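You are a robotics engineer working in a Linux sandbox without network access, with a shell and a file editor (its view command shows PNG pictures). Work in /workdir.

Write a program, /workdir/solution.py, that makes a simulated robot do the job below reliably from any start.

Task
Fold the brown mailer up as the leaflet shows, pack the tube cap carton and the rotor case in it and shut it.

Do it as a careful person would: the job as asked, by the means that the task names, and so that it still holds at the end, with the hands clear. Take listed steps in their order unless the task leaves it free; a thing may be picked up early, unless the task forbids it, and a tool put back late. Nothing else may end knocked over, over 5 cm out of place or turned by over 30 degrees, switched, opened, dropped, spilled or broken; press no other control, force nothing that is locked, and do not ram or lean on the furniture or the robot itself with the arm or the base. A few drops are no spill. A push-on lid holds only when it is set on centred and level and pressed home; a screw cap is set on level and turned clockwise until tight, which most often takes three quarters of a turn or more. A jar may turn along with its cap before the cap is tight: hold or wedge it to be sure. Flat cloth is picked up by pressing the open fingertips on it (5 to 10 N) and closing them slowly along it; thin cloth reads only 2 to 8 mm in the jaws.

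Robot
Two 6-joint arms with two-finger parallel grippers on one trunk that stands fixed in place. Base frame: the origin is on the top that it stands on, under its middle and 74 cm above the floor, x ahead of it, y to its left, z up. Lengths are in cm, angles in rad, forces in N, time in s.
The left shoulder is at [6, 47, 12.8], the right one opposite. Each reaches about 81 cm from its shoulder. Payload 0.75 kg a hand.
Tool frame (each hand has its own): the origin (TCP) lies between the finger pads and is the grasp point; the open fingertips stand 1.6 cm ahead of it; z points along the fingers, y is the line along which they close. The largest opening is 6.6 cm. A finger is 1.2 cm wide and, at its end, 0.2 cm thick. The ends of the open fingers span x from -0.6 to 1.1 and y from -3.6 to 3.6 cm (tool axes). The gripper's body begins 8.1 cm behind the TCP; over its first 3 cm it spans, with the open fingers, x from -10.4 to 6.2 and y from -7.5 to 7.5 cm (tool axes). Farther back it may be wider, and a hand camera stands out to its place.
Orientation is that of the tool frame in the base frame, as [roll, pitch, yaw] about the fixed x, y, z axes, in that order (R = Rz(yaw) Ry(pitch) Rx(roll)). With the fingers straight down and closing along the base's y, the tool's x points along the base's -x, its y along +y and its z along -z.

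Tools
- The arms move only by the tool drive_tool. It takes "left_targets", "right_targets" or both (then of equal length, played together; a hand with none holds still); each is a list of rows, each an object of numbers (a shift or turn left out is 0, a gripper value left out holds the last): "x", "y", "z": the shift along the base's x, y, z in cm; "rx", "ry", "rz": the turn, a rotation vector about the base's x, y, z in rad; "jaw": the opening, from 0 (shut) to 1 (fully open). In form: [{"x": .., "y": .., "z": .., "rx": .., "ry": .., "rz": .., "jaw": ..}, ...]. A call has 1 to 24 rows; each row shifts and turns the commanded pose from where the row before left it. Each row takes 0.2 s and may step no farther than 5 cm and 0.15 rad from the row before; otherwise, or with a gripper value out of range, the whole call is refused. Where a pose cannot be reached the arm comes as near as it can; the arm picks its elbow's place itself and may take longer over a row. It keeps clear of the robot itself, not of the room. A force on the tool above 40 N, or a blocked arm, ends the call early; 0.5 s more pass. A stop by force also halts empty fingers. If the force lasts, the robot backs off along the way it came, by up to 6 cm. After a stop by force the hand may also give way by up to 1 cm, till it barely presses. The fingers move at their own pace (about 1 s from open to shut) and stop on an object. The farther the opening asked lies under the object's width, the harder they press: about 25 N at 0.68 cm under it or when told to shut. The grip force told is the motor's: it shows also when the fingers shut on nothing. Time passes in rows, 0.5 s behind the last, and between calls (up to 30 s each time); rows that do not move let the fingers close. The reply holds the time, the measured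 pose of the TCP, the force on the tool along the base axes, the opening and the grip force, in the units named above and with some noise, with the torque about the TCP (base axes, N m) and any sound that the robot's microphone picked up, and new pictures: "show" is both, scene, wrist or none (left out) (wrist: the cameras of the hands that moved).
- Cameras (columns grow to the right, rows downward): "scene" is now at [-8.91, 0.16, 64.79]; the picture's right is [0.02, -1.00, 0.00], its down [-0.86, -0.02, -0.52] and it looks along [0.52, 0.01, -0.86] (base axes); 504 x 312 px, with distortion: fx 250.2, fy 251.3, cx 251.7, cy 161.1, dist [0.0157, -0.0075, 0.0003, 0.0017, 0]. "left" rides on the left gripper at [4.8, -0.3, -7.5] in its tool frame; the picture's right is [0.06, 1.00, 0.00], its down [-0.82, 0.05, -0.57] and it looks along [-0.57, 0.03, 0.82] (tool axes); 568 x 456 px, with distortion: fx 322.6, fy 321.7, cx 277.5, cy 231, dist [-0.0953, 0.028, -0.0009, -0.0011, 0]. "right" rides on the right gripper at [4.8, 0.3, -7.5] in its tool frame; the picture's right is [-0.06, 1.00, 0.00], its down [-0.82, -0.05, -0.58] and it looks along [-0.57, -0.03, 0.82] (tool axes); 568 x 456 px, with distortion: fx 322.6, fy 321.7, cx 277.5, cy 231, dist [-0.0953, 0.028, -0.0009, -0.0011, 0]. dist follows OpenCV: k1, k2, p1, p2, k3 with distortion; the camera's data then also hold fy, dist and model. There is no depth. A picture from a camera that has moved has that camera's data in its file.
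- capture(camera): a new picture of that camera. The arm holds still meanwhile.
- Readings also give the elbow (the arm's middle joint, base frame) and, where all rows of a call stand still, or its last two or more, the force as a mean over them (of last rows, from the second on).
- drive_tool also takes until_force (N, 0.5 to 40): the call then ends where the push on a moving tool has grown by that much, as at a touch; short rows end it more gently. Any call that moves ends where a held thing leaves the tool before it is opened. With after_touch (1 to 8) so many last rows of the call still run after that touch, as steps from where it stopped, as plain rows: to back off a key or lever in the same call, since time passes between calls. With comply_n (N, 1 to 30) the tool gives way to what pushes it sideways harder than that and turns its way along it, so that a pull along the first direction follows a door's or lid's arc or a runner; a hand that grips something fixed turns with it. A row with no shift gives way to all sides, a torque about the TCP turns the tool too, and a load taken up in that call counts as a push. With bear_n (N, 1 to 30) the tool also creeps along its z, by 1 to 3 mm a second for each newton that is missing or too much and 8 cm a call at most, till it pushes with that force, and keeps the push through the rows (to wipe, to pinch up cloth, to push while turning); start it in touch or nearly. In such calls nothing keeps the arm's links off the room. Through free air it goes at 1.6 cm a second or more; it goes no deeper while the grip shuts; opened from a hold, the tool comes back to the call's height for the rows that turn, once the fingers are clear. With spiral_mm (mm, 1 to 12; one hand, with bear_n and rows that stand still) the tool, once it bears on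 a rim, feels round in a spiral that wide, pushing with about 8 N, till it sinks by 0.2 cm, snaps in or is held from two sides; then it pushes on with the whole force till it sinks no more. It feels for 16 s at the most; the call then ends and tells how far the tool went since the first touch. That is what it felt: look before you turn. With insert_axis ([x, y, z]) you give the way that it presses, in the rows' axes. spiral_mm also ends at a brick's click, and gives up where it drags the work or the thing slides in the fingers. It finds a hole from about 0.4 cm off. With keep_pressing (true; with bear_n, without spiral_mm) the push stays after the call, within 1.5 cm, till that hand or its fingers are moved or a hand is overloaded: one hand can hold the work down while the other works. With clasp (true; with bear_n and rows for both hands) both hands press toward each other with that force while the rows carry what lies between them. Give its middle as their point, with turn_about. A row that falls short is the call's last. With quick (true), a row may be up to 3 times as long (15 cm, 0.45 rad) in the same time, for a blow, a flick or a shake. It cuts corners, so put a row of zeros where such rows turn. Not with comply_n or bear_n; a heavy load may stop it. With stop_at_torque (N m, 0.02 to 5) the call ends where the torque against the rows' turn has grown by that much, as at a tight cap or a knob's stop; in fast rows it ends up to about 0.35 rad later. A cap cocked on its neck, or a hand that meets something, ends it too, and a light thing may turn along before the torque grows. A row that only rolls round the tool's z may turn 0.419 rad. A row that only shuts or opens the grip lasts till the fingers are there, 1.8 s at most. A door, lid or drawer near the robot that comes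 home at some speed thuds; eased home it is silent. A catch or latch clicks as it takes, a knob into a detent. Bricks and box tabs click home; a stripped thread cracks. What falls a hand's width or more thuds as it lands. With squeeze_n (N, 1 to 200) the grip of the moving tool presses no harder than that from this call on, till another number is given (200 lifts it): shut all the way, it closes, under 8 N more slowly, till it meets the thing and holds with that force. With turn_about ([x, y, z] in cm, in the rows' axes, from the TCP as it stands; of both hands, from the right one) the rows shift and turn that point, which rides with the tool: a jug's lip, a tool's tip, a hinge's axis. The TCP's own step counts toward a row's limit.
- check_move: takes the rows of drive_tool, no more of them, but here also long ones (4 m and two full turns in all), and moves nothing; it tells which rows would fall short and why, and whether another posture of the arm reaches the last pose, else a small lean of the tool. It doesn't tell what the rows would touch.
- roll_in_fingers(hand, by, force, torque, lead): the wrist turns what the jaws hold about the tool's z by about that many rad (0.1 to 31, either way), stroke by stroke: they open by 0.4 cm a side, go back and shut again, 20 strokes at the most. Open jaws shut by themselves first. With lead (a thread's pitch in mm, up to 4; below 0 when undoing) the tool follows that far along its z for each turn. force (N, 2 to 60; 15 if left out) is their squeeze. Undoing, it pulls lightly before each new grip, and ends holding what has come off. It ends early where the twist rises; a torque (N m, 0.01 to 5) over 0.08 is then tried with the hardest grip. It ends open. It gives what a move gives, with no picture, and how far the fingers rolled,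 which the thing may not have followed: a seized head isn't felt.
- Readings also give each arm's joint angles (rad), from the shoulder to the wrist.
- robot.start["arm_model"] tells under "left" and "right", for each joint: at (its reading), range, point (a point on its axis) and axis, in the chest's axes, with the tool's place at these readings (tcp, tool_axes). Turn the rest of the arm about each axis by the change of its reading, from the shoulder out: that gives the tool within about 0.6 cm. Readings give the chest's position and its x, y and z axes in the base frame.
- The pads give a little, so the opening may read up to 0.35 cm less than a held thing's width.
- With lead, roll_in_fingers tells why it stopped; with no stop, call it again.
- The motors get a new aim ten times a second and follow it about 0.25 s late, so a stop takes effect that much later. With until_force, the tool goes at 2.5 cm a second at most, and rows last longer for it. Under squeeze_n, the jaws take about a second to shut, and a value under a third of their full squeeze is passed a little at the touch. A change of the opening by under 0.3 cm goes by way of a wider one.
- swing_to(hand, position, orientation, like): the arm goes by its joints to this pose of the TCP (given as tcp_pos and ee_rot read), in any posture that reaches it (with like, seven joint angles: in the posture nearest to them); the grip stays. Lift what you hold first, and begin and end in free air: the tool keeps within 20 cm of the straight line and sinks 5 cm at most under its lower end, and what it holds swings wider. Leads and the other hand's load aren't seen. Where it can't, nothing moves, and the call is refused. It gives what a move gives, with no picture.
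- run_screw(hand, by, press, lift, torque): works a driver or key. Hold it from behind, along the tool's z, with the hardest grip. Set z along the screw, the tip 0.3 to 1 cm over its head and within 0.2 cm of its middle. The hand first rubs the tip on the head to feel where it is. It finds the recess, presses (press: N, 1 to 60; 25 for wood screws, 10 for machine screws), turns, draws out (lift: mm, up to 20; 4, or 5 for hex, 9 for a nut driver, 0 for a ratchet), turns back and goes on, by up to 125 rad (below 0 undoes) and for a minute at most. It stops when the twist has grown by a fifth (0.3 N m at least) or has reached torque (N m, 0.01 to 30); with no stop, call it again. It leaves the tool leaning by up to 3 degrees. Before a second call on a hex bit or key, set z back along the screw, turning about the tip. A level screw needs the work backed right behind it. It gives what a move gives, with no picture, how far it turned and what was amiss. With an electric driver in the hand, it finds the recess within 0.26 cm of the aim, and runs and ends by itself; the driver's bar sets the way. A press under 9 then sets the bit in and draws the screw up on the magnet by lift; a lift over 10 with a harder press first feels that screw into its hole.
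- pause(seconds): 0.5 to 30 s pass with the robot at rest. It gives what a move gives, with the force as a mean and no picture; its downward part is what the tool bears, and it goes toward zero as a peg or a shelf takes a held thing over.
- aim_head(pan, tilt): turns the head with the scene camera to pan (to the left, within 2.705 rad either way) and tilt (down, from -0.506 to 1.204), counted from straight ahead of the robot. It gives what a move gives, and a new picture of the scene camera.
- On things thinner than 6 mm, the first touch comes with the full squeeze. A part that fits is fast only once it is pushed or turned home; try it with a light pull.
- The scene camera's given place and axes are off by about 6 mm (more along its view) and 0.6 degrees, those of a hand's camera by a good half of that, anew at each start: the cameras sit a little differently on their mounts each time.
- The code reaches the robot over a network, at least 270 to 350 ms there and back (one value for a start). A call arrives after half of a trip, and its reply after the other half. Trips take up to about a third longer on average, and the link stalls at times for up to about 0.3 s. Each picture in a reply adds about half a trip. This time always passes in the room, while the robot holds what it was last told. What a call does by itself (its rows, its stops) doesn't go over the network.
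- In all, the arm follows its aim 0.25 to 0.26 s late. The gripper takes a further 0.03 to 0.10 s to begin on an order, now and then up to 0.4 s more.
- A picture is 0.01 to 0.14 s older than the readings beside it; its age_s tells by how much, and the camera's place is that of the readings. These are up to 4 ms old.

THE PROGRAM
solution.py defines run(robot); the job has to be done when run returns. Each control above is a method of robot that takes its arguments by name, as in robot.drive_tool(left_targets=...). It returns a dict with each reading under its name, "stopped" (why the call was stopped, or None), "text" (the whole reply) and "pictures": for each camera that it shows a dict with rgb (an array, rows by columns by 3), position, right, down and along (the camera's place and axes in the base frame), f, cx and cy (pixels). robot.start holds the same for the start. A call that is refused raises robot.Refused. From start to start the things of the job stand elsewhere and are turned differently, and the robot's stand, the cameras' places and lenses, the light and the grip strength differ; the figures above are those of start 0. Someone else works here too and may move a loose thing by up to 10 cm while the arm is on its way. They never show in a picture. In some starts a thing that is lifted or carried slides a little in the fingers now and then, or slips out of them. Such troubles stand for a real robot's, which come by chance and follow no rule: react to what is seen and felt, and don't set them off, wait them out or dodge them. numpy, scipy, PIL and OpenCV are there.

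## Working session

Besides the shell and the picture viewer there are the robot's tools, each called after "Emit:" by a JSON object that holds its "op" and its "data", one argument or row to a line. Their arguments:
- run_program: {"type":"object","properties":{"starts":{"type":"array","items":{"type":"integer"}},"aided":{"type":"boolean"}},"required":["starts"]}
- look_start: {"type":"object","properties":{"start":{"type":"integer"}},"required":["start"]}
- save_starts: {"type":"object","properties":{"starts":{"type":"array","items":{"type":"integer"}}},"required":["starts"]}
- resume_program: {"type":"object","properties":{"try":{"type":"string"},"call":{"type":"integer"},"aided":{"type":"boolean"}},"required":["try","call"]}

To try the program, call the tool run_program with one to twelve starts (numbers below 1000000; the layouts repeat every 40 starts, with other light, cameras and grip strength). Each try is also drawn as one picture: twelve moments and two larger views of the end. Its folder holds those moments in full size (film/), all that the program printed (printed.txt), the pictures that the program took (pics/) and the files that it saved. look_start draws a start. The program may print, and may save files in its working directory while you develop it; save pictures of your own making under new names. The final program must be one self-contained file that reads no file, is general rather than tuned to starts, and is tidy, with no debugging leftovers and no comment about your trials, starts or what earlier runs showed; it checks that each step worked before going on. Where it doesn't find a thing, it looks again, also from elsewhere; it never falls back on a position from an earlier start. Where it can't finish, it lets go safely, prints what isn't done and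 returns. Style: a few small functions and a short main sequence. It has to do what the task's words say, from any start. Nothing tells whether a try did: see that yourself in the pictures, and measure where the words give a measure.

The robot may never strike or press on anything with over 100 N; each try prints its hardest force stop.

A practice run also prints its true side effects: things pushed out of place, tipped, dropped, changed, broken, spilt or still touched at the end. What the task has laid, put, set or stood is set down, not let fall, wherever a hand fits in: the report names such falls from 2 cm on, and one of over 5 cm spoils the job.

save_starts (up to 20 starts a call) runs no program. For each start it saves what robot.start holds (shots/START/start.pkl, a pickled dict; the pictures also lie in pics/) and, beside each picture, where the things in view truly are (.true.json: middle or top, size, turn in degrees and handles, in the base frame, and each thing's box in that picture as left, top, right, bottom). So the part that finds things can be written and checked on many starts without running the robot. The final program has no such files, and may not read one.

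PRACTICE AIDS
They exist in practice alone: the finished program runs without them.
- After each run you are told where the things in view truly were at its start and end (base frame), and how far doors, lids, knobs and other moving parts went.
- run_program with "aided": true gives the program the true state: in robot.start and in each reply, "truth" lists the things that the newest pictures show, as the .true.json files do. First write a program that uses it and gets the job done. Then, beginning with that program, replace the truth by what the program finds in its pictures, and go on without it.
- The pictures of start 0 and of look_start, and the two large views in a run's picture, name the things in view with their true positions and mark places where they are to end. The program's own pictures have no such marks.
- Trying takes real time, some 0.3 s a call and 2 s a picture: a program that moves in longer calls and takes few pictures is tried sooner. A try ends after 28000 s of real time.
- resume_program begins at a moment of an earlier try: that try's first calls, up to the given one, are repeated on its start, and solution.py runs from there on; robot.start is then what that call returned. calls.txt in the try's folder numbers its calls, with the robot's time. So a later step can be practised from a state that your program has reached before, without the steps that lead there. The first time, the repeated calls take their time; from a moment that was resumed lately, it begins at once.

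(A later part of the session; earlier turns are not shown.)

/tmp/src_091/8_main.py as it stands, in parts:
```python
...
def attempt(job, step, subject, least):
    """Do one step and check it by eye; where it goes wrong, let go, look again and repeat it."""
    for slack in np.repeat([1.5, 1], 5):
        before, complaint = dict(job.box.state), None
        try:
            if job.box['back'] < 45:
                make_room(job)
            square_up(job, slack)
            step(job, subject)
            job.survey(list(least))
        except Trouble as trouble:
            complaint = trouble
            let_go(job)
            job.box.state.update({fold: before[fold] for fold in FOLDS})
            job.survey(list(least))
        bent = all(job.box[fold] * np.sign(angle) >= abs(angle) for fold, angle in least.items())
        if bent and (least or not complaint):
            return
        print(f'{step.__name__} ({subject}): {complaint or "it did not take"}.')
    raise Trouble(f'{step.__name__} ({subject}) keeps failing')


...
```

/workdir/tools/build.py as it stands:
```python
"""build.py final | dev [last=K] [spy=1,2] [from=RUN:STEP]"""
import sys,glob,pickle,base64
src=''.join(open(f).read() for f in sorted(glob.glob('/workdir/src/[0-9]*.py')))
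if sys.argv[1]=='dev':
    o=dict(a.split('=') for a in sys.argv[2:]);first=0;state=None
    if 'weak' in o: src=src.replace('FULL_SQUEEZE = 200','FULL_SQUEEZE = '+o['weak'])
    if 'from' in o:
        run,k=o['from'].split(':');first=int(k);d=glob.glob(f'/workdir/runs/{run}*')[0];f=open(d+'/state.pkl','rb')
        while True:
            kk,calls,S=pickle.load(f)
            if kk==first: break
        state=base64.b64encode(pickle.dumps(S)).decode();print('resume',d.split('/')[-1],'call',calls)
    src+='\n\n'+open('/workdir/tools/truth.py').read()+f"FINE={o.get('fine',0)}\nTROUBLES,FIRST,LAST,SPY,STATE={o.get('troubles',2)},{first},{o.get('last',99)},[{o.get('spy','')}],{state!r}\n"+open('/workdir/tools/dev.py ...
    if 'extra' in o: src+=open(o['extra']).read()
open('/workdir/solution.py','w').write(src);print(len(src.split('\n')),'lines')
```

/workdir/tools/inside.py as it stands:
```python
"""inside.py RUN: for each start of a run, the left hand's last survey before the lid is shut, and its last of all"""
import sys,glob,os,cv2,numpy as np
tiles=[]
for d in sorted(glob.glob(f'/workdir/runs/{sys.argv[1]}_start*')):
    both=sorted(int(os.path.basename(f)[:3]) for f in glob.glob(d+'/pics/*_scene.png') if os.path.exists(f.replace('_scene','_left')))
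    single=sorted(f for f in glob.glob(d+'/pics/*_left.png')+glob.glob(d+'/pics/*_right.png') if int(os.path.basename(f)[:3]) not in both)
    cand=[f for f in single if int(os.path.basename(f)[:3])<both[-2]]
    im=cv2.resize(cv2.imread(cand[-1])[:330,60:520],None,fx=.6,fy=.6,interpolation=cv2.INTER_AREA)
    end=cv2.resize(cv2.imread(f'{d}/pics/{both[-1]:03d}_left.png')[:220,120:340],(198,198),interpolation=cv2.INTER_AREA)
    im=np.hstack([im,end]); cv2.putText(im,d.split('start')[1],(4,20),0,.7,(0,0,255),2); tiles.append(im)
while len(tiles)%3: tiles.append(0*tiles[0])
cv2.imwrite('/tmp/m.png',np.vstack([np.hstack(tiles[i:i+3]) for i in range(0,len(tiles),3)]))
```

```bash
cd /workdir; sed -i 's/for slack in np.repeat(\[1.5, 1\], 5):/for slack in np.repeat([1.5, 1], [5, 9]):/' src/8_main.py; python3 tools/build.py final; diff v/final_091.py solution.py; cp solution.py v/final_094.py; python3 -m py_compile solution.py && awk 'length>120' solution.py | wc -l
```

```text
1518 lines
548c548
<         for views in zip(*shots):  # a sunlit table looks warmer than it is, which card in the shade gives away
---
>         for views in zip(*shots):  # in uneven light, the card's own tint tells how warm the light on it is
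550c550,551
<             excess = np.minimum(np.percentile(tints, 15, axis=0) - CARD_TINT, 0)
---
>             excess = np.percentile(tints, 15, axis=0) - CARD_TINT
>             excess -= excess.clip(0, [0.03, 0.05])
1486c1487
<     for slack in np.repeat([1.5, 1], 5):
---
>     for slack in np.repeat([1.5, 1], [5, 9]):
0
```

Emit:
{"op": "run_program", "data": {
  "starts": [125,163,140,141,142,144,146,147,148,149,151,152]
}}

```text
start 125: the program ran to its end; ended at 1026 s after 325 calls; force stops 0; side effects: none; picture: runs/098_start125/film.png
truly, at the start (base frame, cm): brown mailer middle [24.4, 0.7, 0.2], turned 106.0 degrees; tube cap carton middle [18.3, 35.9, 0.9], turned 156.0 degrees; brown mailer inside top [24.0, 0.6, 0.3], turned 106.0 degrees; rotor case middle [3.4, -20.3, 0.9], turned -8.0 degrees; brown mailer left front ear middle [34.9, -6.9, 0.2], turned to -0.0 degrees (shut 90.0, open 0.0); brown mailer left outer wall middle [27.6, -10.1, 0.2], turned to -0.0 degrees (shut 90.0, open 0.0); brown mailer left wall top middle [28.5, -13.3, 0.2], turned to -0.0 degrees (shut 90.0, open 0.0); brown mailer left inner wall middle [29.4, -16.3, 0.2], turned to -0.0 degrees (shut 90.0, open 0.0); brown mailer front wall middle [32.1, 3.0, 0.2], turned to 0.0 degrees (shut 90.0, open 0.0); brown mailer left back ear middle [19.6, -11.3, 0.2], turned to 0.0 degrees (shut 90.0, open 0.0); brown mailer right front ear middle [29.1, 12.8, 0.2], turned to -0.0 degrees (shut 90.0, open 0.0); brown mailer back wall middle [16.6, -1.6, 0.2], turned to -0.0 degrees (shut 90.0, open 0.0); brown mailer right inner wall middle [19.4, 17.8, 0.2], turned to -0.0 degrees (shut 90.0, open 0.0); brown mailer right wall top middle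 [20.3, 14.7, 0.2], turned to -0.0 degrees (shut 90.0, open 0.0); brown mailer right outer wall middle [21.2, 11.6, 0.2], turned to -0.0 degrees (shut 90.0, open 0.0); brown mailer left lid wing middle [11.6, -12.8, 0.2], turned to 0.0 degrees (shut 90.0, open 0.0)
truly, at the end (base frame, cm): brown mailer left wall top middle [23.9, -8.9, 6.1], turned to 88.7 degrees (shut 90.0, open 0.0); brown mailer right wall top middle [25.7, 7.0, 6.0], turned to 94.7 degrees (shut 90.0, open 0.0); brown mailer left outer wall middle [23.9, -9.3, 3.1], turned to 89.5 degrees (shut 90.0, open 0.0); brown mailer left lid wing middle [23.9, -8.1, 3.7], turned to 90.7 degrees (shut 90.0, open 0.0); brown mailer left inner wall middle [24.0, -8.6, 3.2], turned to 90.5 degrees (shut 90.0, open 0.0); brown mailer right outer wall middle [25.7, 7.3, 3.1], turned to 89.6 degrees (shut 90.0, open 0.0); brown mailer right lid wing middle [25.5, 6.1, 3.7], turned to 92.2 degrees (shut 90.0, open 0.0); brown mailer right inner wall middle [25.6, 6.6, 3.1], turned to 84.6 degrees (shut 90.0, open 0.0); brown mailer lid middle [24.8, -1.0, 5.8], turned to 91.3 degrees (shut 90.0, open 0.0); brown mailer front wall middle [30.0, -1.5, 3.1], turned to 89.1 degrees (shut 90.0, open 0.0); brown mailer tuck flap middle [29.7, -1.5, 3.0], turned to 88.2 degrees (shut 90.0, open 0.0); brown mailer back wall middle [19.7, -0.4, 3.1], turned to 91.3 degrees (shut 90.0, open 0.0)
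truly, parts that move: brown mailer left front ear turns from 90 (shut) to 0 (open) degrees: -0 at the start, -0.1 to 145.2 on the way, 89.4 at the end; brown mailer left outer wall turns from 90 (shut) to 0 (open) degrees: -0 at the start, -0.6 to 90.4 on the way, 89.5 at the end; brown mailer left wall top turns from 90 (shut) to 0 (open) degrees: -0 at the start, -1.6 to 97.7 on the way, 88.7 at the end; brown mailer left inner wall turns from 90 (shut) to 0 (open) degrees: -0 at the start, -0 to 109.7 on the way, 90.5 at the end; brown mailer front wall turns from 90 (shut) to 0 (open) degrees: 0 at the start, 0 to 121.2 on the way, 89.1 at the end; brown mailer left back ear turns from 90 (shut) to 0 (open) degrees: 0 at the start, -5 to 144.9 on the way, 89.4 at the end; brown mailer right front ear turns from 90 (shut) to 0 (open) degrees: -0 at the start, -1.6 to 144.9 on the way, 89.6 at the end; brown mailer back wall turns from 90 (shut) to 0 (open) degrees: -0 at the start, -0.1 to 91.4 on the way, 91.3 at the end
The mailer is folded, packed and shut.

start 163: the program ran to its end; ended at 1001 s after 316 calls; force stops 0; side effects: none; picture: runs/098_start163/film.png
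truly, at the start (base frame, cm): brown mailer middle [13.5, -1.0, 0.2], turned 103.0 degrees; tube cap carton middle [11.0, 30.9, 0.9], turned -15.0 degrees; brown mailer inside top [13.1, -1.0, 0.3], turned 103.0 degrees; rotor case middle [3.5, -23.1, 0.9], turned -10.0 degrees; brown mailer left front ear middle [23.5, -9.2, 0.2], turned to -0.0 degrees (shut 90.0, open 0.0); brown mailer left wall top middle [16.7, -15.2, 0.2], turned to -0.0 degrees (shut 90.0, open 0.0); brown mailer left outer wall middle [16.0, -12.0, 0.2], turned to -0.0 degrees (shut 90.0, open 0.0); brown mailer left inner wall middle [17.4, -18.3, 0.2], turned to -0.0 degrees (shut 90.0, open 0.0); brown mailer front wall middle [21.4, 0.8, 0.2], turned to 0.0 degrees (shut 90.0, open 0.0); brown mailer left back ear middle [8.0, -12.7, 0.2], turned to 0.0 degrees (shut 90.0, open 0.0); brown mailer right front ear middle [19.0, 10.8, 0.2], turned to -0.0 degrees (shut 90.0, open 0.0); brown mailer back wall middle [5.6, -2.7, 0.2], turned to -0.0 degrees (shut 90.0, open 0.0); brown mailer right inner wall middle [9.6, 16.4, 0.2], turned to -0.0 degrees (shut 90.0, open 0.0); brown mailer right wall top middle [10.3, 13.3, 0.2], turned to -0.0 degrees (shut 90.0, open 0.0); brown mailer right outer wall middle [11.0, 10.1, 0.2], turned to -0.0 degrees (shut 90.0, open 0.0); brown mailer left lid wing middle [-0.1, -13.6, 0.2], turned to 0.0 degrees (shut 90.0, open 0.0)
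truly, at the end (base frame, cm): brown mailer left wall top middle [26.4, -8.5, 6.1], turned to 86.6 degrees (shut 90.0, open 0.0); brown mailer right wall top middle [27.6, 7.5, 6.0], turned to 95.0 degrees (shut 90.0, open 0.0); brown mailer left outer wall middle [26.4, -8.8, 3.1], turned to 89.5 degrees (shut 90.0, open 0.0); brown mailer left lid wing middle [26.4, -7.6, 3.7], turned to 91.7 degrees (shut 90.0, open 0.0); brown mailer left inner wall middle [26.4, -8.1, 3.2], turned to 92.7 degrees (shut 90.0, open 0.0); brown mailer right outer wall middle [27.7, 7.8, 3.1], turned to 89.5 degrees (shut 90.0, open 0.0); brown mailer right lid wing middle [27.5, 6.7, 3.7], turned to 90.3 degrees (shut 90.0, open 0.0); brown mailer right inner wall middle [27.6, 7.1, 3.1], turned to 84.3 degrees (shut 90.0, open 0.0); brown mailer lid middle [27.0, -0.5, 5.8], turned to 91.3 degrees (shut 90.0, open 0.0); brown mailer front wall middle [32.2, -0.9, 3.1], turned to 89.2 degrees (shut 90.0, open 0.0); brown mailer tuck flap middle [31.9, -0.9, 3.0], turned to 88.2 degrees (shut 90.0, open 0.0); brown mailer back wall middle [22.0, -0.1, 3.1], turned to 91.2 degrees (shut 90.0, open 0.0)
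truly, parts that move: brown mailer left front ear turns from 90 (shut) to 0 (open) degrees: -0 at the start, -1.2 to 144.2 on the way, 89.4 at the end; brown mailer left wall top turns from 90 (shut) to 0 (open) degrees: -0 at the start, -2.2 to 95.7 on the way, 86.6 at the end; brown mailer left outer wall turns from 90 (shut) to 0 (open) degrees: -0 at the start, -0.4 to 90.4 on the way, 89.5 at the end; brown mailer left inner wall turns from 90 (shut) to 0 (open) degrees: -0 at the start, -0 to 99.6 on the way, 92.7 at the end; brown mailer front wall turns from 90 (shut) to 0 (open) degrees: 0 at the start, 0 to 124.2 on the way, 89.2 at the end; brown mailer left back ear turns from 90 (shut) to 0 (open) degrees: 0 at the start, -4.8 to 144.9 on the way, 89.4 at the end; brown mailer right front ear turns from 90 (shut) to 0 (open) degrees: -0 at the start, -0.5 to 145.9 on the way, 89.5 at the end; brown mailer back wall turns from 90 (shut) to 0 (open) degrees: -0 at the start, -0.1 to 91.3 on the way, 91.2 at the end
The mailer is folded, packed and shut.

start 140: the program ran to its end; ended at 1238 s after 407 calls; force stops 0; side effects: none; picture: runs/098_start140/film.png
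truly, at the start (base frame, cm): brown mailer middle [20.5, 0.0, 0.2], turned 77.0 degrees; tube cap carton middle [22.5, 33.0, 0.9], turned -136.0 degrees; brown mailer inside top [20.1, 0.1, 0.3], turned 77.0 degrees; rotor case middle [13.7, -31.0, 0.9], turned 140.0 degrees; brown mailer left front ear middle [26.0, -11.7, 0.2], turned to -0.0 degrees (shut 90.0, open 0.0); brown mailer front wall middle [28.4, -1.7, 0.2], turned to 0.0 degrees (shut 90.0, open 0.0); brown mailer left outer wall middle [18.0, -11.0, 0.2], turned to -0.0 degrees (shut 90.0, open 0.0); brown mailer left wall top middle [17.3, -14.2, 0.2], turned to -0.0 degrees (shut 90.0, open 0.0); brown mailer left inner wall middle [16.6, -17.3, 0.2], turned to -0.0 degrees (shut 90.0, open 0.0); brown mailer right front ear middle [30.5, 8.3, 0.2], turned to -0.0 degrees (shut 90.0, open 0.0); brown mailer right inner wall middle [24.4, 17.4, 0.2], turned to -0.0 degrees (shut 90.0, open 0.0); brown mailer right wall top middle [23.7, 14.3, 0.2], turned to -0.0 degrees (shut 90.0, open 0.0); brown mailer right outer wall middle [23.0, 11.1, 0.2], turned to -0.0 degrees (shut 90.0, open 0.0); brown mailer left back ear middle [10.5, -8.2, 0.2], turned to 0.0 degrees (shut 90.0, open 0.0); brown mailer right back ear middle [15.0, 11.8, 0.2], turned to 0.0 degrees (shut 90.0, open 0.0); brown mailer back wall middle [12.6, 1.8, 0.2], turned to -0.0 degrees (shut 90.0, open 0.0)
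truly, at the end (base frame, cm): brown mailer left wall top middle [23.6, -9.1, 6.1], turned to 81.6 degrees (shut 90.0, open 0.0); brown mailer right wall top middle [25.8, 6.8, 6.0], turned to 95.0 degrees (shut 90.0, open 0.0); brown mailer left outer wall middle [23.6, -9.4, 3.1], turned to 89.6 degrees (shut 90.0, open 0.0); brown mailer left inner wall middle [23.7, -8.7, 3.3], turned to 97.7 degrees (shut 90.0, open 0.0); brown mailer left lid wing middle [23.6, -8.2, 3.7], turned to 92.1 degrees (shut 90.0, open 0.0); brown mailer right outer wall middle [25.9, 7.1, 3.1], turned to 89.5 degrees (shut 90.0, open 0.0); brown mailer right lid wing middle [25.6, 5.9, 3.7], turned to 92.2 degrees (shut 90.0, open 0.0); brown mailer right inner wall middle [25.8, 6.4, 3.1], turned to 84.3 degrees (shut 90.0, open 0.0); brown mailer lid middle [24.7, -1.2, 5.8], turned to 91.5 degrees (shut 90.0, open 0.0); brown mailer front wall middle [29.9, -1.9, 3.1], turned to 89.3 degrees (shut 90.0, open 0.0); brown mailer tuck flap middle [29.6, -1.8, 3.0], turned to 88.1 degrees (shut 90.0, open 0.0); brown mailer back wall middle [19.7, -0.5, 3.1], turned to 91.1 degrees (shut 90.0, open 0.0)
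truly, parts that move: brown mailer left front ear turns from 90 (shut) to 0 (open) degrees: -0 at the start, -2.4 to 144.5 on the way, 89.4 at the end; brown mailer front wall turns from 90 (shut) to 0 (open) degrees: 0 at the start, 0 to 124.4 on the way, 89.3 at the end; brown mailer left outer wall turns from 90 (shut) to 0 (open) degrees: -0 at the start, -1.6 to 90.4 on the way, 89.6 at the end; brown mailer left wall top turns from 90 (shut) to 0 (open) degrees: -0 at the start, -2.4 to 99.2 on the way, 81.6 at the end; brown mailer left inner wall turns from 90 (shut) to 0 (open) degrees: -0 at the start, -0 to 109.1 on the way, 97.7 at the end; brown mailer right front ear turns from 90 (shut) to 0 (open) degrees: -0 at the start, -1.9 to 143.8 on the way, 89.4 at the end; brown mailer right inner wall turns from 90 (shut) to 0 (open) degrees: -0 at the start, -0 to 101.3 on the way, 84.3 at the end; brown mailer right wall top turns from 90 (shut) to 0 (open) degrees: -0 at the start, -1 to 100.5 on the way, 95 at the end
crease_front_wall (right): it did not take.
crease_front_wall (right): it did not take.
crease_front_wall (right): it did not take.
crease_front_wall (right): it did not take.
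crease_front_wall (right): it did not take.
The mailer is folded, packed and shut.

start 141: the program ran to its end; ended at 1016 s after 330 calls; force stops 0; side effects: none; picture: runs/098_start141/film.png
truly, at the start (base frame, cm): brown mailer middle [17.6, 3.6, 0.2], turned 70.0 degrees; tube cap carton middle [19.6, 35.2, 0.9], turned 5.0 degrees; brown mailer inside top [17.2, 3.8, 0.3], turned 70.0 degrees; rotor case middle [22.0, -31.9, 0.9], turned -96.0 degrees; brown mailer left front ear middle [21.6, -8.7, 0.2], turned to -0.0 degrees (shut 90.0, open 0.0); brown mailer front wall middle [25.2, 0.9, 0.2], turned to 0.0 degrees (shut 90.0, open 0.0); brown mailer right inner wall middle [23.6, 20.4, 0.2], turned to -0.0 degrees (shut 90.0, open 0.0); brown mailer right wall top middle [22.5, 17.4, 0.2], turned to -0.0 degrees (shut 90.0, open 0.0); brown mailer right front ear middle [28.6, 10.6, 0.2], turned to -0.0 degrees (shut 90.0, open 0.0); brown mailer left outer wall middle [13.8, -7.0, 0.2], turned to -0.0 degrees (shut 90.0, open 0.0); brown mailer right outer wall middle [21.4, 14.3, 0.2], turned to -0.0 degrees (shut 90.0, open 0.0); brown mailer left wall top middle [12.7, -10.1, 0.2], turned to -0.0 degrees (shut 90.0, open 0.0); brown mailer left inner wall middle [11.6, -13.1, 0.2], turned to -0.0 degrees (shut 90.0, open 0.0); brown mailer left back ear middle [6.7, -3.3, 0.2], turned to 0.0 degrees (shut 90.0, open 0.0); brown mailer back wall middle [10.0, 6.4, 0.2], turned to -0.0 degrees (shut 90.0, open 0.0); brown mailer right back ear middle [13.6, 16.0, 0.2], turned to 0.0 degrees (shut 90.0, open 0.0)
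truly, at the end (base frame, cm): brown mailer right wall top middle [25.9, 7.9, 6.0], turned to 95.0 degrees (shut 90.0, open 0.0); brown mailer left wall top middle [25.2, -8.2, 6.0], turned to 92.8 degrees (shut 90.0, open 0.0); brown mailer right outer wall middle [25.9, 8.2, 3.1], turned to 89.5 degrees (shut 90.0, open 0.0); brown mailer left outer wall middle [25.2, -8.5, 3.1], turned to 89.5 degrees (shut 90.0, open 0.0); brown mailer left lid wing middle [25.1, -7.4, 3.7], turned to 89.2 degrees (shut 90.0, open 0.0); brown mailer right lid wing middle [25.7, 7.0, 3.7], turned to 91.7 degrees (shut 90.0, open 0.0); brown mailer left inner wall middle [25.2, -7.8, 3.2], turned to 86.5 degrees (shut 90.0, open 0.0); brown mailer right inner wall middle [25.8, 7.5, 3.1], turned to 84.3 degrees (shut 90.0, open 0.0); brown mailer lid middle [25.5, -0.1, 5.8], turned to 91.4 degrees (shut 90.0, open 0.0); brown mailer front wall middle [30.7, -0.4, 3.1], turned to 89.2 degrees (shut 90.0, open 0.0); brown mailer tuck flap middle [30.4, -0.3, 3.0], turned to 88.2 degrees (shut 90.0, open 0.0); brown mailer back wall middle [20.4, 0.1, 3.1], turned to 91.2 degrees (shut 90.0, open 0.0)
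truly, parts that move: brown mailer left front ear turns from 90 (shut) to 0 (open) degrees: -0 at the start, -0.7 to 145 on the way, 89.4 at the end; brown mailer front wall turns from 90 (shut) to 0 (open) degrees: 0 at the start, 0 to 125 on the way, 89.2 at the end; brown mailer right inner wall turns from 90 (shut) to 0 (open) degrees: -0 at the start, -0 to 103.9 on the way, 84.3 at the end; brown mailer right wall top turns from 90 (shut) to 0 (open) degrees: -0 at the start, -1.3 to 98.8 on the way, 95 at the end; brown mailer right front ear turns from 90 (shut) to 0 (open) degrees: -0 at the start, -2 to 143 on the way, 89.5 at the end; brown mailer left outer wall turns from 90 (shut) to 0 (open) degrees: -0 at the start, -0.7 to 90.4 on the way, 89.5 at the end; brown mailer right outer wall turns from 90 (shut) to 0 (open) degrees: -0 at the start, -0.2 to 90.4 on the way, 89.5 at the end; brown mailer left wall top turns from 90 (shut) to 0 (open) degrees: -0 at the start, -0.7 to 94.7 on the way, 92.8 at the end
The mailer is folded, packed and shut.

start 142: the program ran to its end; ended at 1030 s after 319 calls; force stops 0; side effects: none; picture: runs/098_start142/film.png
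truly, at the start (base frame, cm): brown mailer middle [18.0, 8.4, 0.2], turned 81.0 degrees; tube cap carton middle [23.3, 39.1, 0.9], turned -87.0 degrees; brown mailer inside top [17.6, 8.5, 0.3], turned 81.0 degrees; rotor case middle [16.6, -29.6, 0.9], turned -93.0 degrees; brown mailer left front ear middle [24.3, -2.9, 0.2], turned to -0.0 degrees (shut 90.0, open 0.0); brown mailer front wall middle [26.0, 7.2, 0.2], turned to 0.0 degrees (shut 90.0, open 0.0); brown mailer left outer wall middle [16.3, -2.8, 0.2], turned to -0.0 degrees (shut 90.0, open 0.0); brown mailer left wall top middle [15.8, -6.0, 0.2], turned to -0.0 degrees (shut 90.0, open 0.0); brown mailer left inner wall middle [15.3, -9.2, 0.2], turned to -0.0 degrees (shut 90.0, open 0.0); brown mailer right front ear middle [27.4, 17.4, 0.2], turned to -0.0 degrees (shut 90.0, open 0.0); brown mailer left back ear middle [8.6, -0.5, 0.2], turned to 0.0 degrees (shut 90.0, open 0.0); brown mailer right inner wall middle [20.6, 26.0, 0.2], turned to -0.0 degrees (shut 90.0, open 0.0); brown mailer right outer wall middle [19.7, 19.6, 0.2], turned to -0.0 degrees (shut 90.0, open 0.0); brown mailer right wall top middle [20.2, 22.8, 0.2], turned to -0.0 degrees (shut 90.0, open 0.0); brown mailer back wall middle [10.0, 9.6, 0.2], turned to -0.0 degrees (shut 90.0, open 0.0); brown mailer right back ear middle [11.6, 19.7, 0.2], turned to 0.0 degrees (shut 90.0, open 0.0)
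truly, at the end (base frame, cm): brown mailer right wall top middle [26.1, 8.0, 6.0], turned to 95.0 degrees (shut 90.0, open 0.0); brown mailer left wall top middle [25.4, -8.1, 6.1], turned to 89.3 degrees (shut 90.0, open 0.0); brown mailer right outer wall middle [26.1, 8.3, 3.1], turned to 89.5 degrees (shut 90.0, open 0.0); brown mailer left outer wall middle [25.4, -8.4, 3.1], turned to 89.5 degrees (shut 90.0, open 0.0); brown mailer right lid wing middle [25.9, 7.1, 3.7], turned to 91.8 degrees (shut 90.0, open 0.0); brown mailer right inner wall middle [26.0, 7.6, 3.1], turned to 84.3 degrees (shut 90.0, open 0.0); brown mailer left inner wall middle [25.4, -7.7, 3.2], turned to 90.0 degrees (shut 90.0, open 0.0); brown mailer lid middle [25.7, -0.1, 5.8], turned to 91.4 degrees (shut 90.0, open 0.0); brown mailer front wall middle [30.9, -0.3, 3.1], turned to 89.2 degrees (shut 90.0, open 0.0); brown mailer tuck flap middle [30.6, -0.3, 3.0], turned to 88.2 degrees (shut 90.0, open 0.0); brown mailer back wall middle [20.6, 0.2, 3.1], turned to 91.2 degrees (shut 90.0, open 0.0)
truly, parts that move: brown mailer left front ear turns from 90 (shut) to 0 (open) degrees: -0 at the start, -0 to 145.5 on the way, 89.4 at the end; brown mailer front wall turns from 90 (shut) to 0 (open) degrees: 0 at the start, 0 to 121.6 on the way, 89.2 at the end; brown mailer left outer wall turns from 90 (shut) to 0 (open) degrees: -0 at the start, -0.2 to 90.5 on the way, 89.5 at the end; brown mailer left wall top turns from 90 (shut) to 0 (open) degrees: -0 at the start, -1.2 to 99.1 on the way, 89.3 at the end; brown mailer left inner wall turns from 90 (shut) to 0 (open) degrees: -0 at the start, -0 to 109.7 on the way, 90 at the end; brown mailer right front ear turns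 from 90 (shut) to 0 (open) degrees: -0 at the start, -0 to 145.9 on the way, 89.5 at the end; brown mailer left back ear turns from 90 (shut) to 0 (open) degrees: 0 at the start, -5.5 to 141.7 on the way, 89.4 at the end; brown mailer right inner wall turns from 90 (shut) to 0 (open) degrees: -0 at the start, -0 to 108.2 on the way, 84.3 at the end
The mailer is folded, packed and shut.

start 144: the program ran to its end; ended at 1061 s after 341 calls; force stops 0; side effects: none; picture: runs/098_start144/film.png
truly, at the start (base frame, cm): brown mailer middle [22.4, -0.6, 0.2], turned 121.0 degrees; tube cap carton middle [7.6, 24.7, 0.9], turned 126.0 degrees; brown mailer inside top [22.0, -0.8, 0.3], turned 121.0 degrees; rotor case middle [24.4, -24.4, 0.9], turned 85.0 degrees; brown mailer left inner wall middle [31.7, -15.7, 0.2], turned to -0.0 degrees (shut 90.0, open 0.0); brown mailer left wall top middle [30.0, -13.0, 0.2], turned to -0.0 degrees (shut 90.0, open 0.0); brown mailer left outer wall middle [28.3, -10.2, 0.2], turned to -0.0 degrees (shut 90.0, open 0.0); brown mailer left front ear middle [34.5, -5.1, 0.2], turned to -0.0 degrees (shut 90.0, open 0.0); brown mailer right front ear middle [23.8, 12.3, 0.2], turned to -0.0 degrees (shut 90.0, open 0.0); brown mailer left back ear middle [20.9, -13.4, 0.2], turned to 0.0 degrees (shut 90.0, open 0.0); brown mailer front wall middle [29.3, 3.7, 0.2], turned to 0.0 degrees (shut 90.0, open 0.0); brown mailer right outer wall middle [16.5, 9.1, 0.2], turned to -0.0 degrees (shut 90.0, open 0.0); brown mailer right wall top middle [14.8, 11.9, 0.2], turned to -0.0 degrees (shut 90.0, open 0.0); brown mailer right inner wall middle [13.1, 14.6, 0.2], turned to -0.0 degrees (shut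 90.0, open 0.0); brown mailer left lid wing middle [13.6, -16.9, 0.2], turned to 0.0 degrees (shut 90.0, open 0.0); brown mailer back wall middle [15.5, -4.8, 0.2], turned to -0.0 degrees (shut 90.0, open 0.0)
truly, at the end (base frame, cm): brown mailer middle [26.2, 0.5, 0.2], turned 85.0 degrees; brown mailer right wall top middle [26.9, 8.5, 6.0], turned to 94.9 degrees (shut 90.0, open 0.0); brown mailer left wall top middle [25.5, -7.4, 6.0], turned to 93.9 degrees (shut 90.0, open 0.0); brown mailer right outer wall middle [26.9, 8.9, 3.1], turned to 89.6 degrees (shut 90.0, open 0.0); brown mailer right lid wing middle [26.7, 7.7, 3.7], turned to 91.0 degrees (shut 90.0, open 0.0); brown mailer right inner wall middle [26.9, 8.2, 3.1], turned to 84.4 degrees (shut 90.0, open 0.0); brown mailer left outer wall middle [25.5, -7.8, 3.1], turned to 89.5 degrees (shut 90.0, open 0.0); brown mailer left lid wing middle [25.5, -6.6, 3.7], turned to 91.3 degrees (shut 90.0, open 0.0); brown mailer left inner wall middle [25.6, -7.1, 3.1], turned to 85.4 degrees (shut 90.0, open 0.0); brown mailer lid middle [26.2, 0.5, 5.8], turned to 91.4 degrees (shut 90.0, open 0.0); brown mailer front wall middle [31.4, 0.1, 3.1], turned to 89.1 degrees (shut 90.0, open 0.0); brown mailer tuck flap middle [31.1, 0.1, 3.0], turned to 88.1 degrees (shut 90.0, open 0.0); brown mailer back wall middle [21.1, 1.0, 3.1], turned to 91.2 degrees (shut 90.0, open 0.0)
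truly, parts that move: brown mailer left inner wall turns from 90 (shut) to 0 (open) degrees: -0 at the start, -0 to 103.5 on the way, 85.4 at the end; brown mailer left wall top turns from 90 (shut) to 0 (open) degrees: -0 at the start, -1.8 to 95.5 on the way, 93.9 at the end; brown mailer left outer wall turns from 90 (shut) to 0 (open) degrees: -0 at the start, -0.2 to 90.4 on the way, 89.5 at the end; brown mailer left front ear turns from 90 (shut) to 0 (open) degrees: -0 at the start, -0.2 to 144.6 on the way, 89.4 at the end; brown mailer right front ear turns from 90 (shut) to 0 (open) degrees: -0 at the start, -2.7 to 145 on the way, 89.5 at the end; brown mailer left back ear turns from 90 (shut) to 0 (open) degrees: 0 at the start, -6 to 138.6 on the way, 89.5 at the end; brown mailer front wall turns from 90 (shut) to 0 (open) degrees: 0 at the start, 0 to 124.5 on the way, 89.1 at the end; brown mailer right outer wall turns from 90 (shut) to 0 (open) degrees: -0 at the start, -0.2 to 90.4 on the way, 89.6 at the end
crease_front_wall (right): it did not take.
The mailer is folded, packed and shut.

start 146: the program ran to its end; ended at 1049 s after 336 calls; force stops 1, the hardest at 40 N; side effects: none; picture: runs/098_start146/film.png
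truly, at the start (base frame, cm): brown mailer middle [17.0, -3.3, 0.2], turned 85.0 degrees; tube cap carton middle [4.2, 29.7, 0.9], turned -124.0 degrees; brown mailer inside top [16.6, -3.3, 0.3], turned 85.0 degrees; rotor case middle [19.9, -29.7, 0.9], turned -41.0 degrees; brown mailer right front ear middle [25.8, 6.2, 0.2], turned to -0.0 degrees (shut 90.0, open 0.0); brown mailer front wall middle [25.0, -4.0, 0.2], turned to 0.0 degrees (shut 90.0, open 0.0); brown mailer right outer wall middle [18.0, 8.0, 0.2], turned to -0.0 degrees (shut 90.0, open 0.0); brown mailer right wall top middle [18.3, 11.2, 0.2], turned to -0.0 degrees (shut 90.0, open 0.0); brown mailer right inner wall middle [18.6, 14.4, 0.2], turned to -0.0 degrees (shut 90.0, open 0.0); brown mailer left front ear middle [24.0, -14.2, 0.2], turned to -0.0 degrees (shut 90.0, open 0.0); brown mailer left wall top middle [15.7, -17.8, 0.2], turned to -0.0 degrees (shut 90.0, open 0.0); brown mailer left outer wall middle [16.0, -14.5, 0.2], turned to -0.0 degrees (shut 90.0, open 0.0); brown mailer left inner wall middle [15.4, -21.0, 0.2], turned to -0.0 degrees (shut 90.0, open 0.0); brown mailer right back ear middle [10.0, 7.6, 0.2], turned to 0.0 degrees (shut 90.0, open 0.0); brown mailer back wall middle [8.9, -2.6, 0.2], turned to -0.0 degrees (shut 90.0, open 0.0); brown mailer left back ear middle [8.1, -12.8, 0.2], turned to 0.0 degrees (shut 90.0, open 0.0)
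truly, at the end (base frame, cm): brown mailer left wall top middle [25.0, -8.1, 6.0], turned to 94.1 degrees (shut 90.0, open 0.0); brown mailer right wall top middle [25.2, 7.9, 6.0], turned to 95.0 degrees (shut 90.0, open 0.0); brown mailer left outer wall middle [25.0, -8.4, 3.1], turned to 89.5 degrees (shut 90.0, open 0.0); brown mailer right outer wall middle [25.2, 8.3, 3.1], turned to 89.5 degrees (shut 90.0, open 0.0); brown mailer left lid wing middle [24.9, -7.3, 3.7], turned to 89.5 degrees (shut 90.0, open 0.0); brown mailer left inner wall middle [25.1, -7.7, 3.1], turned to 85.2 degrees (shut 90.0, open 0.0); brown mailer right lid wing middle [25.1, 7.0, 3.7], turned to 92.2 degrees (shut 90.0, open 0.0); brown mailer right inner wall middle [25.2, 7.5, 3.1], turned to 84.3 degrees (shut 90.0, open 0.0); brown mailer lid middle [25.1, -0.1, 5.8], turned to 91.4 degrees (shut 90.0, open 0.0); brown mailer front wall middle [30.3, -0.1, 3.1], turned to 89.2 degrees (shut 90.0, open 0.0); brown mailer tuck flap middle [30.0, -0.1, 3.0], turned to 88.2 degrees (shut 90.0, open 0.0); brown mailer back wall middle [20.0, 0.0, 3.1], turned to 91.2 degrees (shut 90.0, open 0.0)
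truly, parts that move: brown mailer right front ear turns from 90 (shut) to 0 (open) degrees: -0 at the start, -1.8 to 146.6 on the way, 89.5 at the end; brown mailer front wall turns from 90 (shut) to 0 (open) degrees: 0 at the start, 0 to 124.4 on the way, 89.2 at the end; brown mailer right outer wall turns from 90 (shut) to 0 (open) degrees: -0 at the start, -0.2 to 90.5 on the way, 89.5 at the end; brown mailer right wall top turns from 90 (shut) to 0 (open) degrees: -0 at the start, -1.3 to 99.2 on the way, 95 at the end; brown mailer right inner wall turns from 90 (shut) to 0 (open) degrees: -0 at the start, -0 to 109.9 on the way, 84.3 at the end; brown mailer left front ear turns from 90 (shut) to 0 (open) degrees: -0 at the start, -1 to 146.9 on the way, 89.4 at the end; brown mailer left wall top turns from 90 (shut) to 0 (open) degrees: -0 at the start, -3.3 to 97.2 on the way, 94.1 at the end; brown mailer left outer wall turns from 90 (shut) to 0 (open) degrees: -0 at the start, -0.2 to 90.5 on the way, 89.5 at the end
crease_inner_wall (left): stopped in row 3 (right hand): the force on the tool passed its limit at 40 N (the readings are from after the stop); the commanded pose is now the measured one.
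The mailer is folded, packed and shut.

start 147: the program ran to its end; ended at 1025 s after 331 calls; force stops 0; side effects: none; picture: runs/098_start147/film.png
truly, at the start (base frame, cm): brown mailer middle [18.0, 4.6, 0.2], turned 65.0 degrees; tube cap carton middle [12.5, 31.4, 0.9], turned 130.0 degrees; brown mailer inside top [17.6, 4.8, 0.3], turned 65.0 degrees; rotor case middle [22.1, -26.9, 0.9], turned -161.0 degrees; brown mailer left front ear middle [20.9, -8.0, 0.2], turned to -0.0 degrees (shut 90.0, open 0.0); brown mailer front wall middle [25.3, 1.2, 0.2], turned to 0.0 degrees (shut 90.0, open 0.0); brown mailer left outer wall middle [13.2, -5.6, 0.2], turned to -0.0 degrees (shut 90.0, open 0.0); brown mailer right inner wall middle [25.5, 20.8, 0.2], turned to -0.0 degrees (shut 90.0, open 0.0); brown mailer left wall top middle [11.8, -8.6, 0.2], turned to -0.0 degrees (shut 90.0, open 0.0); brown mailer left inner wall middle [10.5, -11.5, 0.2], turned to -0.0 degrees (shut 90.0, open 0.0); brown mailer right wall top middle [24.1, 17.9, 0.2], turned to -0.0 degrees (shut 90.0, open 0.0); brown mailer right front ear middle [29.5, 10.6, 0.2], turned to -0.0 degrees (shut 90.0, open 0.0); brown mailer right outer wall middle [22.7, 14.9, 0.2], turned to -0.0 degrees (shut 90.0, open 0.0); brown mailer left back ear middle [6.4, -1.3, 0.2], turned to 0.0 degrees (shut 90.0, open 0.0); brown mailer back wall middle [10.6, 8.1, 0.2], turned to -0.0 degrees (shut 90.0, open 0.0); brown mailer right back ear middle [15.1, 17.3, 0.2], turned to 0.0 degrees (shut 90.0, open 0.0)
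truly, at the end (base frame, cm): brown mailer left wall top middle [25.8, -8.8, 6.0], turned to 92.8 degrees (shut 90.0, open 0.0); brown mailer right wall top middle [27.1, 7.2, 6.0], turned to 92.7 degrees (shut 90.0, open 0.0); brown mailer left outer wall middle [25.8, -9.1, 3.1], turned to 89.5 degrees (shut 90.0, open 0.0); brown mailer left lid wing middle [25.8, -7.9, 3.7], turned to 91.7 degrees (shut 90.0, open 0.0); brown mailer left inner wall middle [25.9, -8.4, 3.2], turned to 86.5 degrees (shut 90.0, open 0.0); brown mailer right outer wall middle [27.1, 7.5, 3.1], turned to 89.5 degrees (shut 90.0, open 0.0); brown mailer right lid wing middle [26.9, 6.4, 3.7], turned to 89.0 degrees (shut 90.0, open 0.0); brown mailer right inner wall middle [27.1, 6.8, 3.2], turned to 86.6 degrees (shut 90.0, open 0.0); brown mailer lid middle [26.4, -0.8, 5.8], turned to 91.6 degrees (shut 90.0, open 0.0); brown mailer front wall middle [31.7, -1.2, 3.1], turned to 89.3 degrees (shut 90.0, open 0.0); brown mailer tuck flap middle [31.3, -1.2, 3.0], turned to 88.0 degrees (shut 90.0, open 0.0); brown mailer back wall middle [21.4, -0.4, 3.1], turned to 91.0 degrees (shut 90.0, open 0.0)
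truly, parts that move: brown mailer left front ear turns from 90 (shut) to 0 (open) degrees: -0 at the start, -0 to 144.8 on the way, 89.4 at the end; brown mailer front wall turns from 90 (shut) to 0 (open) degrees: 0 at the start, 0 to 123.2 on the way, 89.3 at the end; brown mailer left outer wall turns from 90 (shut) to 0 (open) degrees: -0 at the start, -1.6 to 90.4 on the way, 89.5 at the end; brown mailer right inner wall turns from 90 (shut) to 0 (open) degrees: -0 at the start, -0 to 106.8 on the way, 86.6 at the end; brown mailer left wall top turns from 90 (shut) to 0 (open) degrees: -0 at the start, -0.9 to 94.9 on the way, 92.8 at the end; brown mailer left inner wall turns from 90 (shut) to 0 (open) degrees: -0 at the start, -0 to 110.2 on the way, 86.5 at the end; brown mailer right wall top turns from 90 (shut) to 0 (open) degrees: -0 at the start, -2.4 to 99 on the way, 92.7 at the end; brown mailer right front ear turns from 90 (shut) to 0 (open) degrees: -0 at the start, -1.2 to 145.2 on the way, 89.8 at the end
pack (carton): the left hand missed its grip.
The mailer is folded, packed and shut.

start 148: the program ran to its end; ended at 1005 s after 315 calls; force stops 0; side effects: none; picture: runs/098_start148/film.png
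truly, at the start (base frame, cm): brown mailer middle [23.5, 3.9, 0.2], turned 88.0 degrees; tube cap carton middle [4.7, 26.7, 0.9], turned -76.0 degrees; brown mailer inside top [23.1, 3.9, 0.3], turned 88.0 degrees; rotor case middle [9.9, -25.0, 0.9], turned -32.0 degrees; brown mailer left front ear middle [31.1, -6.6, 0.2], turned to -0.0 degrees (shut 90.0, open 0.0); brown mailer left wall top middle [23.0, -10.7, 0.2], turned to -0.0 degrees (shut 90.0, open 0.0); brown mailer left outer wall middle [23.1, -7.4, 0.2], turned to -0.0 degrees (shut 90.0, open 0.0); brown mailer left inner wall middle [22.9, -13.9, 0.2], turned to -0.0 degrees (shut 90.0, open 0.0); brown mailer right front ear middle [31.7, 13.9, 0.2], turned to -0.0 degrees (shut 90.0, open 0.0); brown mailer front wall middle [31.5, 3.6, 0.2], turned to 0.0 degrees (shut 90.0, open 0.0); brown mailer right inner wall middle [24.0, 21.6, 0.2], turned to -0.0 degrees (shut 90.0, open 0.0); brown mailer right wall top middle [23.9, 18.4, 0.2], turned to -0.0 degrees (shut 90.0, open 0.0); brown mailer right outer wall middle [23.8, 15.2, 0.2], turned to -0.0 degrees (shut 90.0, open 0.0); brown mailer left back ear middle [15.2, -6.1, 0.2], turned to 0.0 degrees (shut 90.0, open 0.0); brown mailer back wall middle [15.3, 4.1, 0.2], turned to -0.0 degrees (shut 90.0, open 0.0); brown mailer right back ear middle [15.8, 14.3, 0.2], turned to 0.0 degrees (shut 90.0, open 0.0)
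truly, at the end (base frame, cm): brown mailer left wall top middle [26.8, -8.8, 6.1], turned to 85.4 degrees (shut 90.0, open 0.0); brown mailer right wall top middle [26.8, 7.2, 6.1], turned to 84.4 degrees (shut 90.0, open 0.0); brown mailer left outer wall middle [26.8, -9.2, 3.1], turned to 89.5 degrees (shut 90.0, open 0.0); brown mailer left inner wall middle [26.8, -8.5, 3.2], turned to 93.9 degrees (shut 90.0, open 0.0); brown mailer left lid wing middle [26.6, -8.0, 3.7], turned to 91.6 degrees (shut 90.0, open 0.0); brown mailer right outer wall middle [26.8, 7.5, 3.1], turned to 89.5 degrees (shut 90.0, open 0.0); brown mailer right inner wall middle [26.8, 6.8, 3.3], turned to 94.9 degrees (shut 90.0, open 0.0); brown mailer right lid wing middle [26.6, 6.3, 3.7], turned to 92.5 degrees (shut 90.0, open 0.0); brown mailer lid middle [26.7, -0.8, 5.8], turned to 92.1 degrees (shut 90.0, open 0.0); brown mailer front wall middle [32.0, -0.8, 3.1], turned to 89.5 degrees (shut 90.0, open 0.0); brown mailer tuck flap middle [31.6, -0.8, 3.0], turned to 87.4 degrees (shut 90.0, open 0.0); brown mailer back wall middle [21.7, -0.8, 3.1], turned to 90.6 degrees (shut 90.0, open 0.0)
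truly, parts that move: brown mailer left front ear turns from 90 (shut) to 0 (open) degrees: -0 at the start, -2.2 to 144.8 on the way, 89.4 at the end; brown mailer left wall top turns from 90 (shut) to 0 (open) degrees: -0 at the start, -2.2 to 99.5 on the way, 85.4 at the end; brown mailer left outer wall turns from 90 (shut) to 0 (open) degrees: -0 at the start, -1.6 to 90.4 on the way, 89.5 at the end; brown mailer left inner wall turns from 90 (shut) to 0 (open) degrees: -0 at the start, -0 to 108.6 on the way, 93.9 at the end; brown mailer right front ear turns from 90 (shut) to 0 (open) degrees: -0 at the start, -2.7 to 144 on the way, 90 at the end; brown mailer front wall turns from 90 (shut) to 0 (open) degrees: 0 at the start, 0 to 125.1 on the way, 89.5 at the end; brown mailer right inner wall turns from 90 (shut) to 0 (open) degrees: -0 at the start, -0 to 100.5 on the way, 94.9 at the end; brown mailer right wall top turns from 90 (shut) to 0 (open) degrees: -0 at the start, -1.9 to 98.9 on the way, 84.4 at the end
The mailer is folded, packed and shut.

start 149: the program ran to its end; ended at 1079 s after 350 calls; force stops 0; side effects: none; picture: runs/098_start149/film.png
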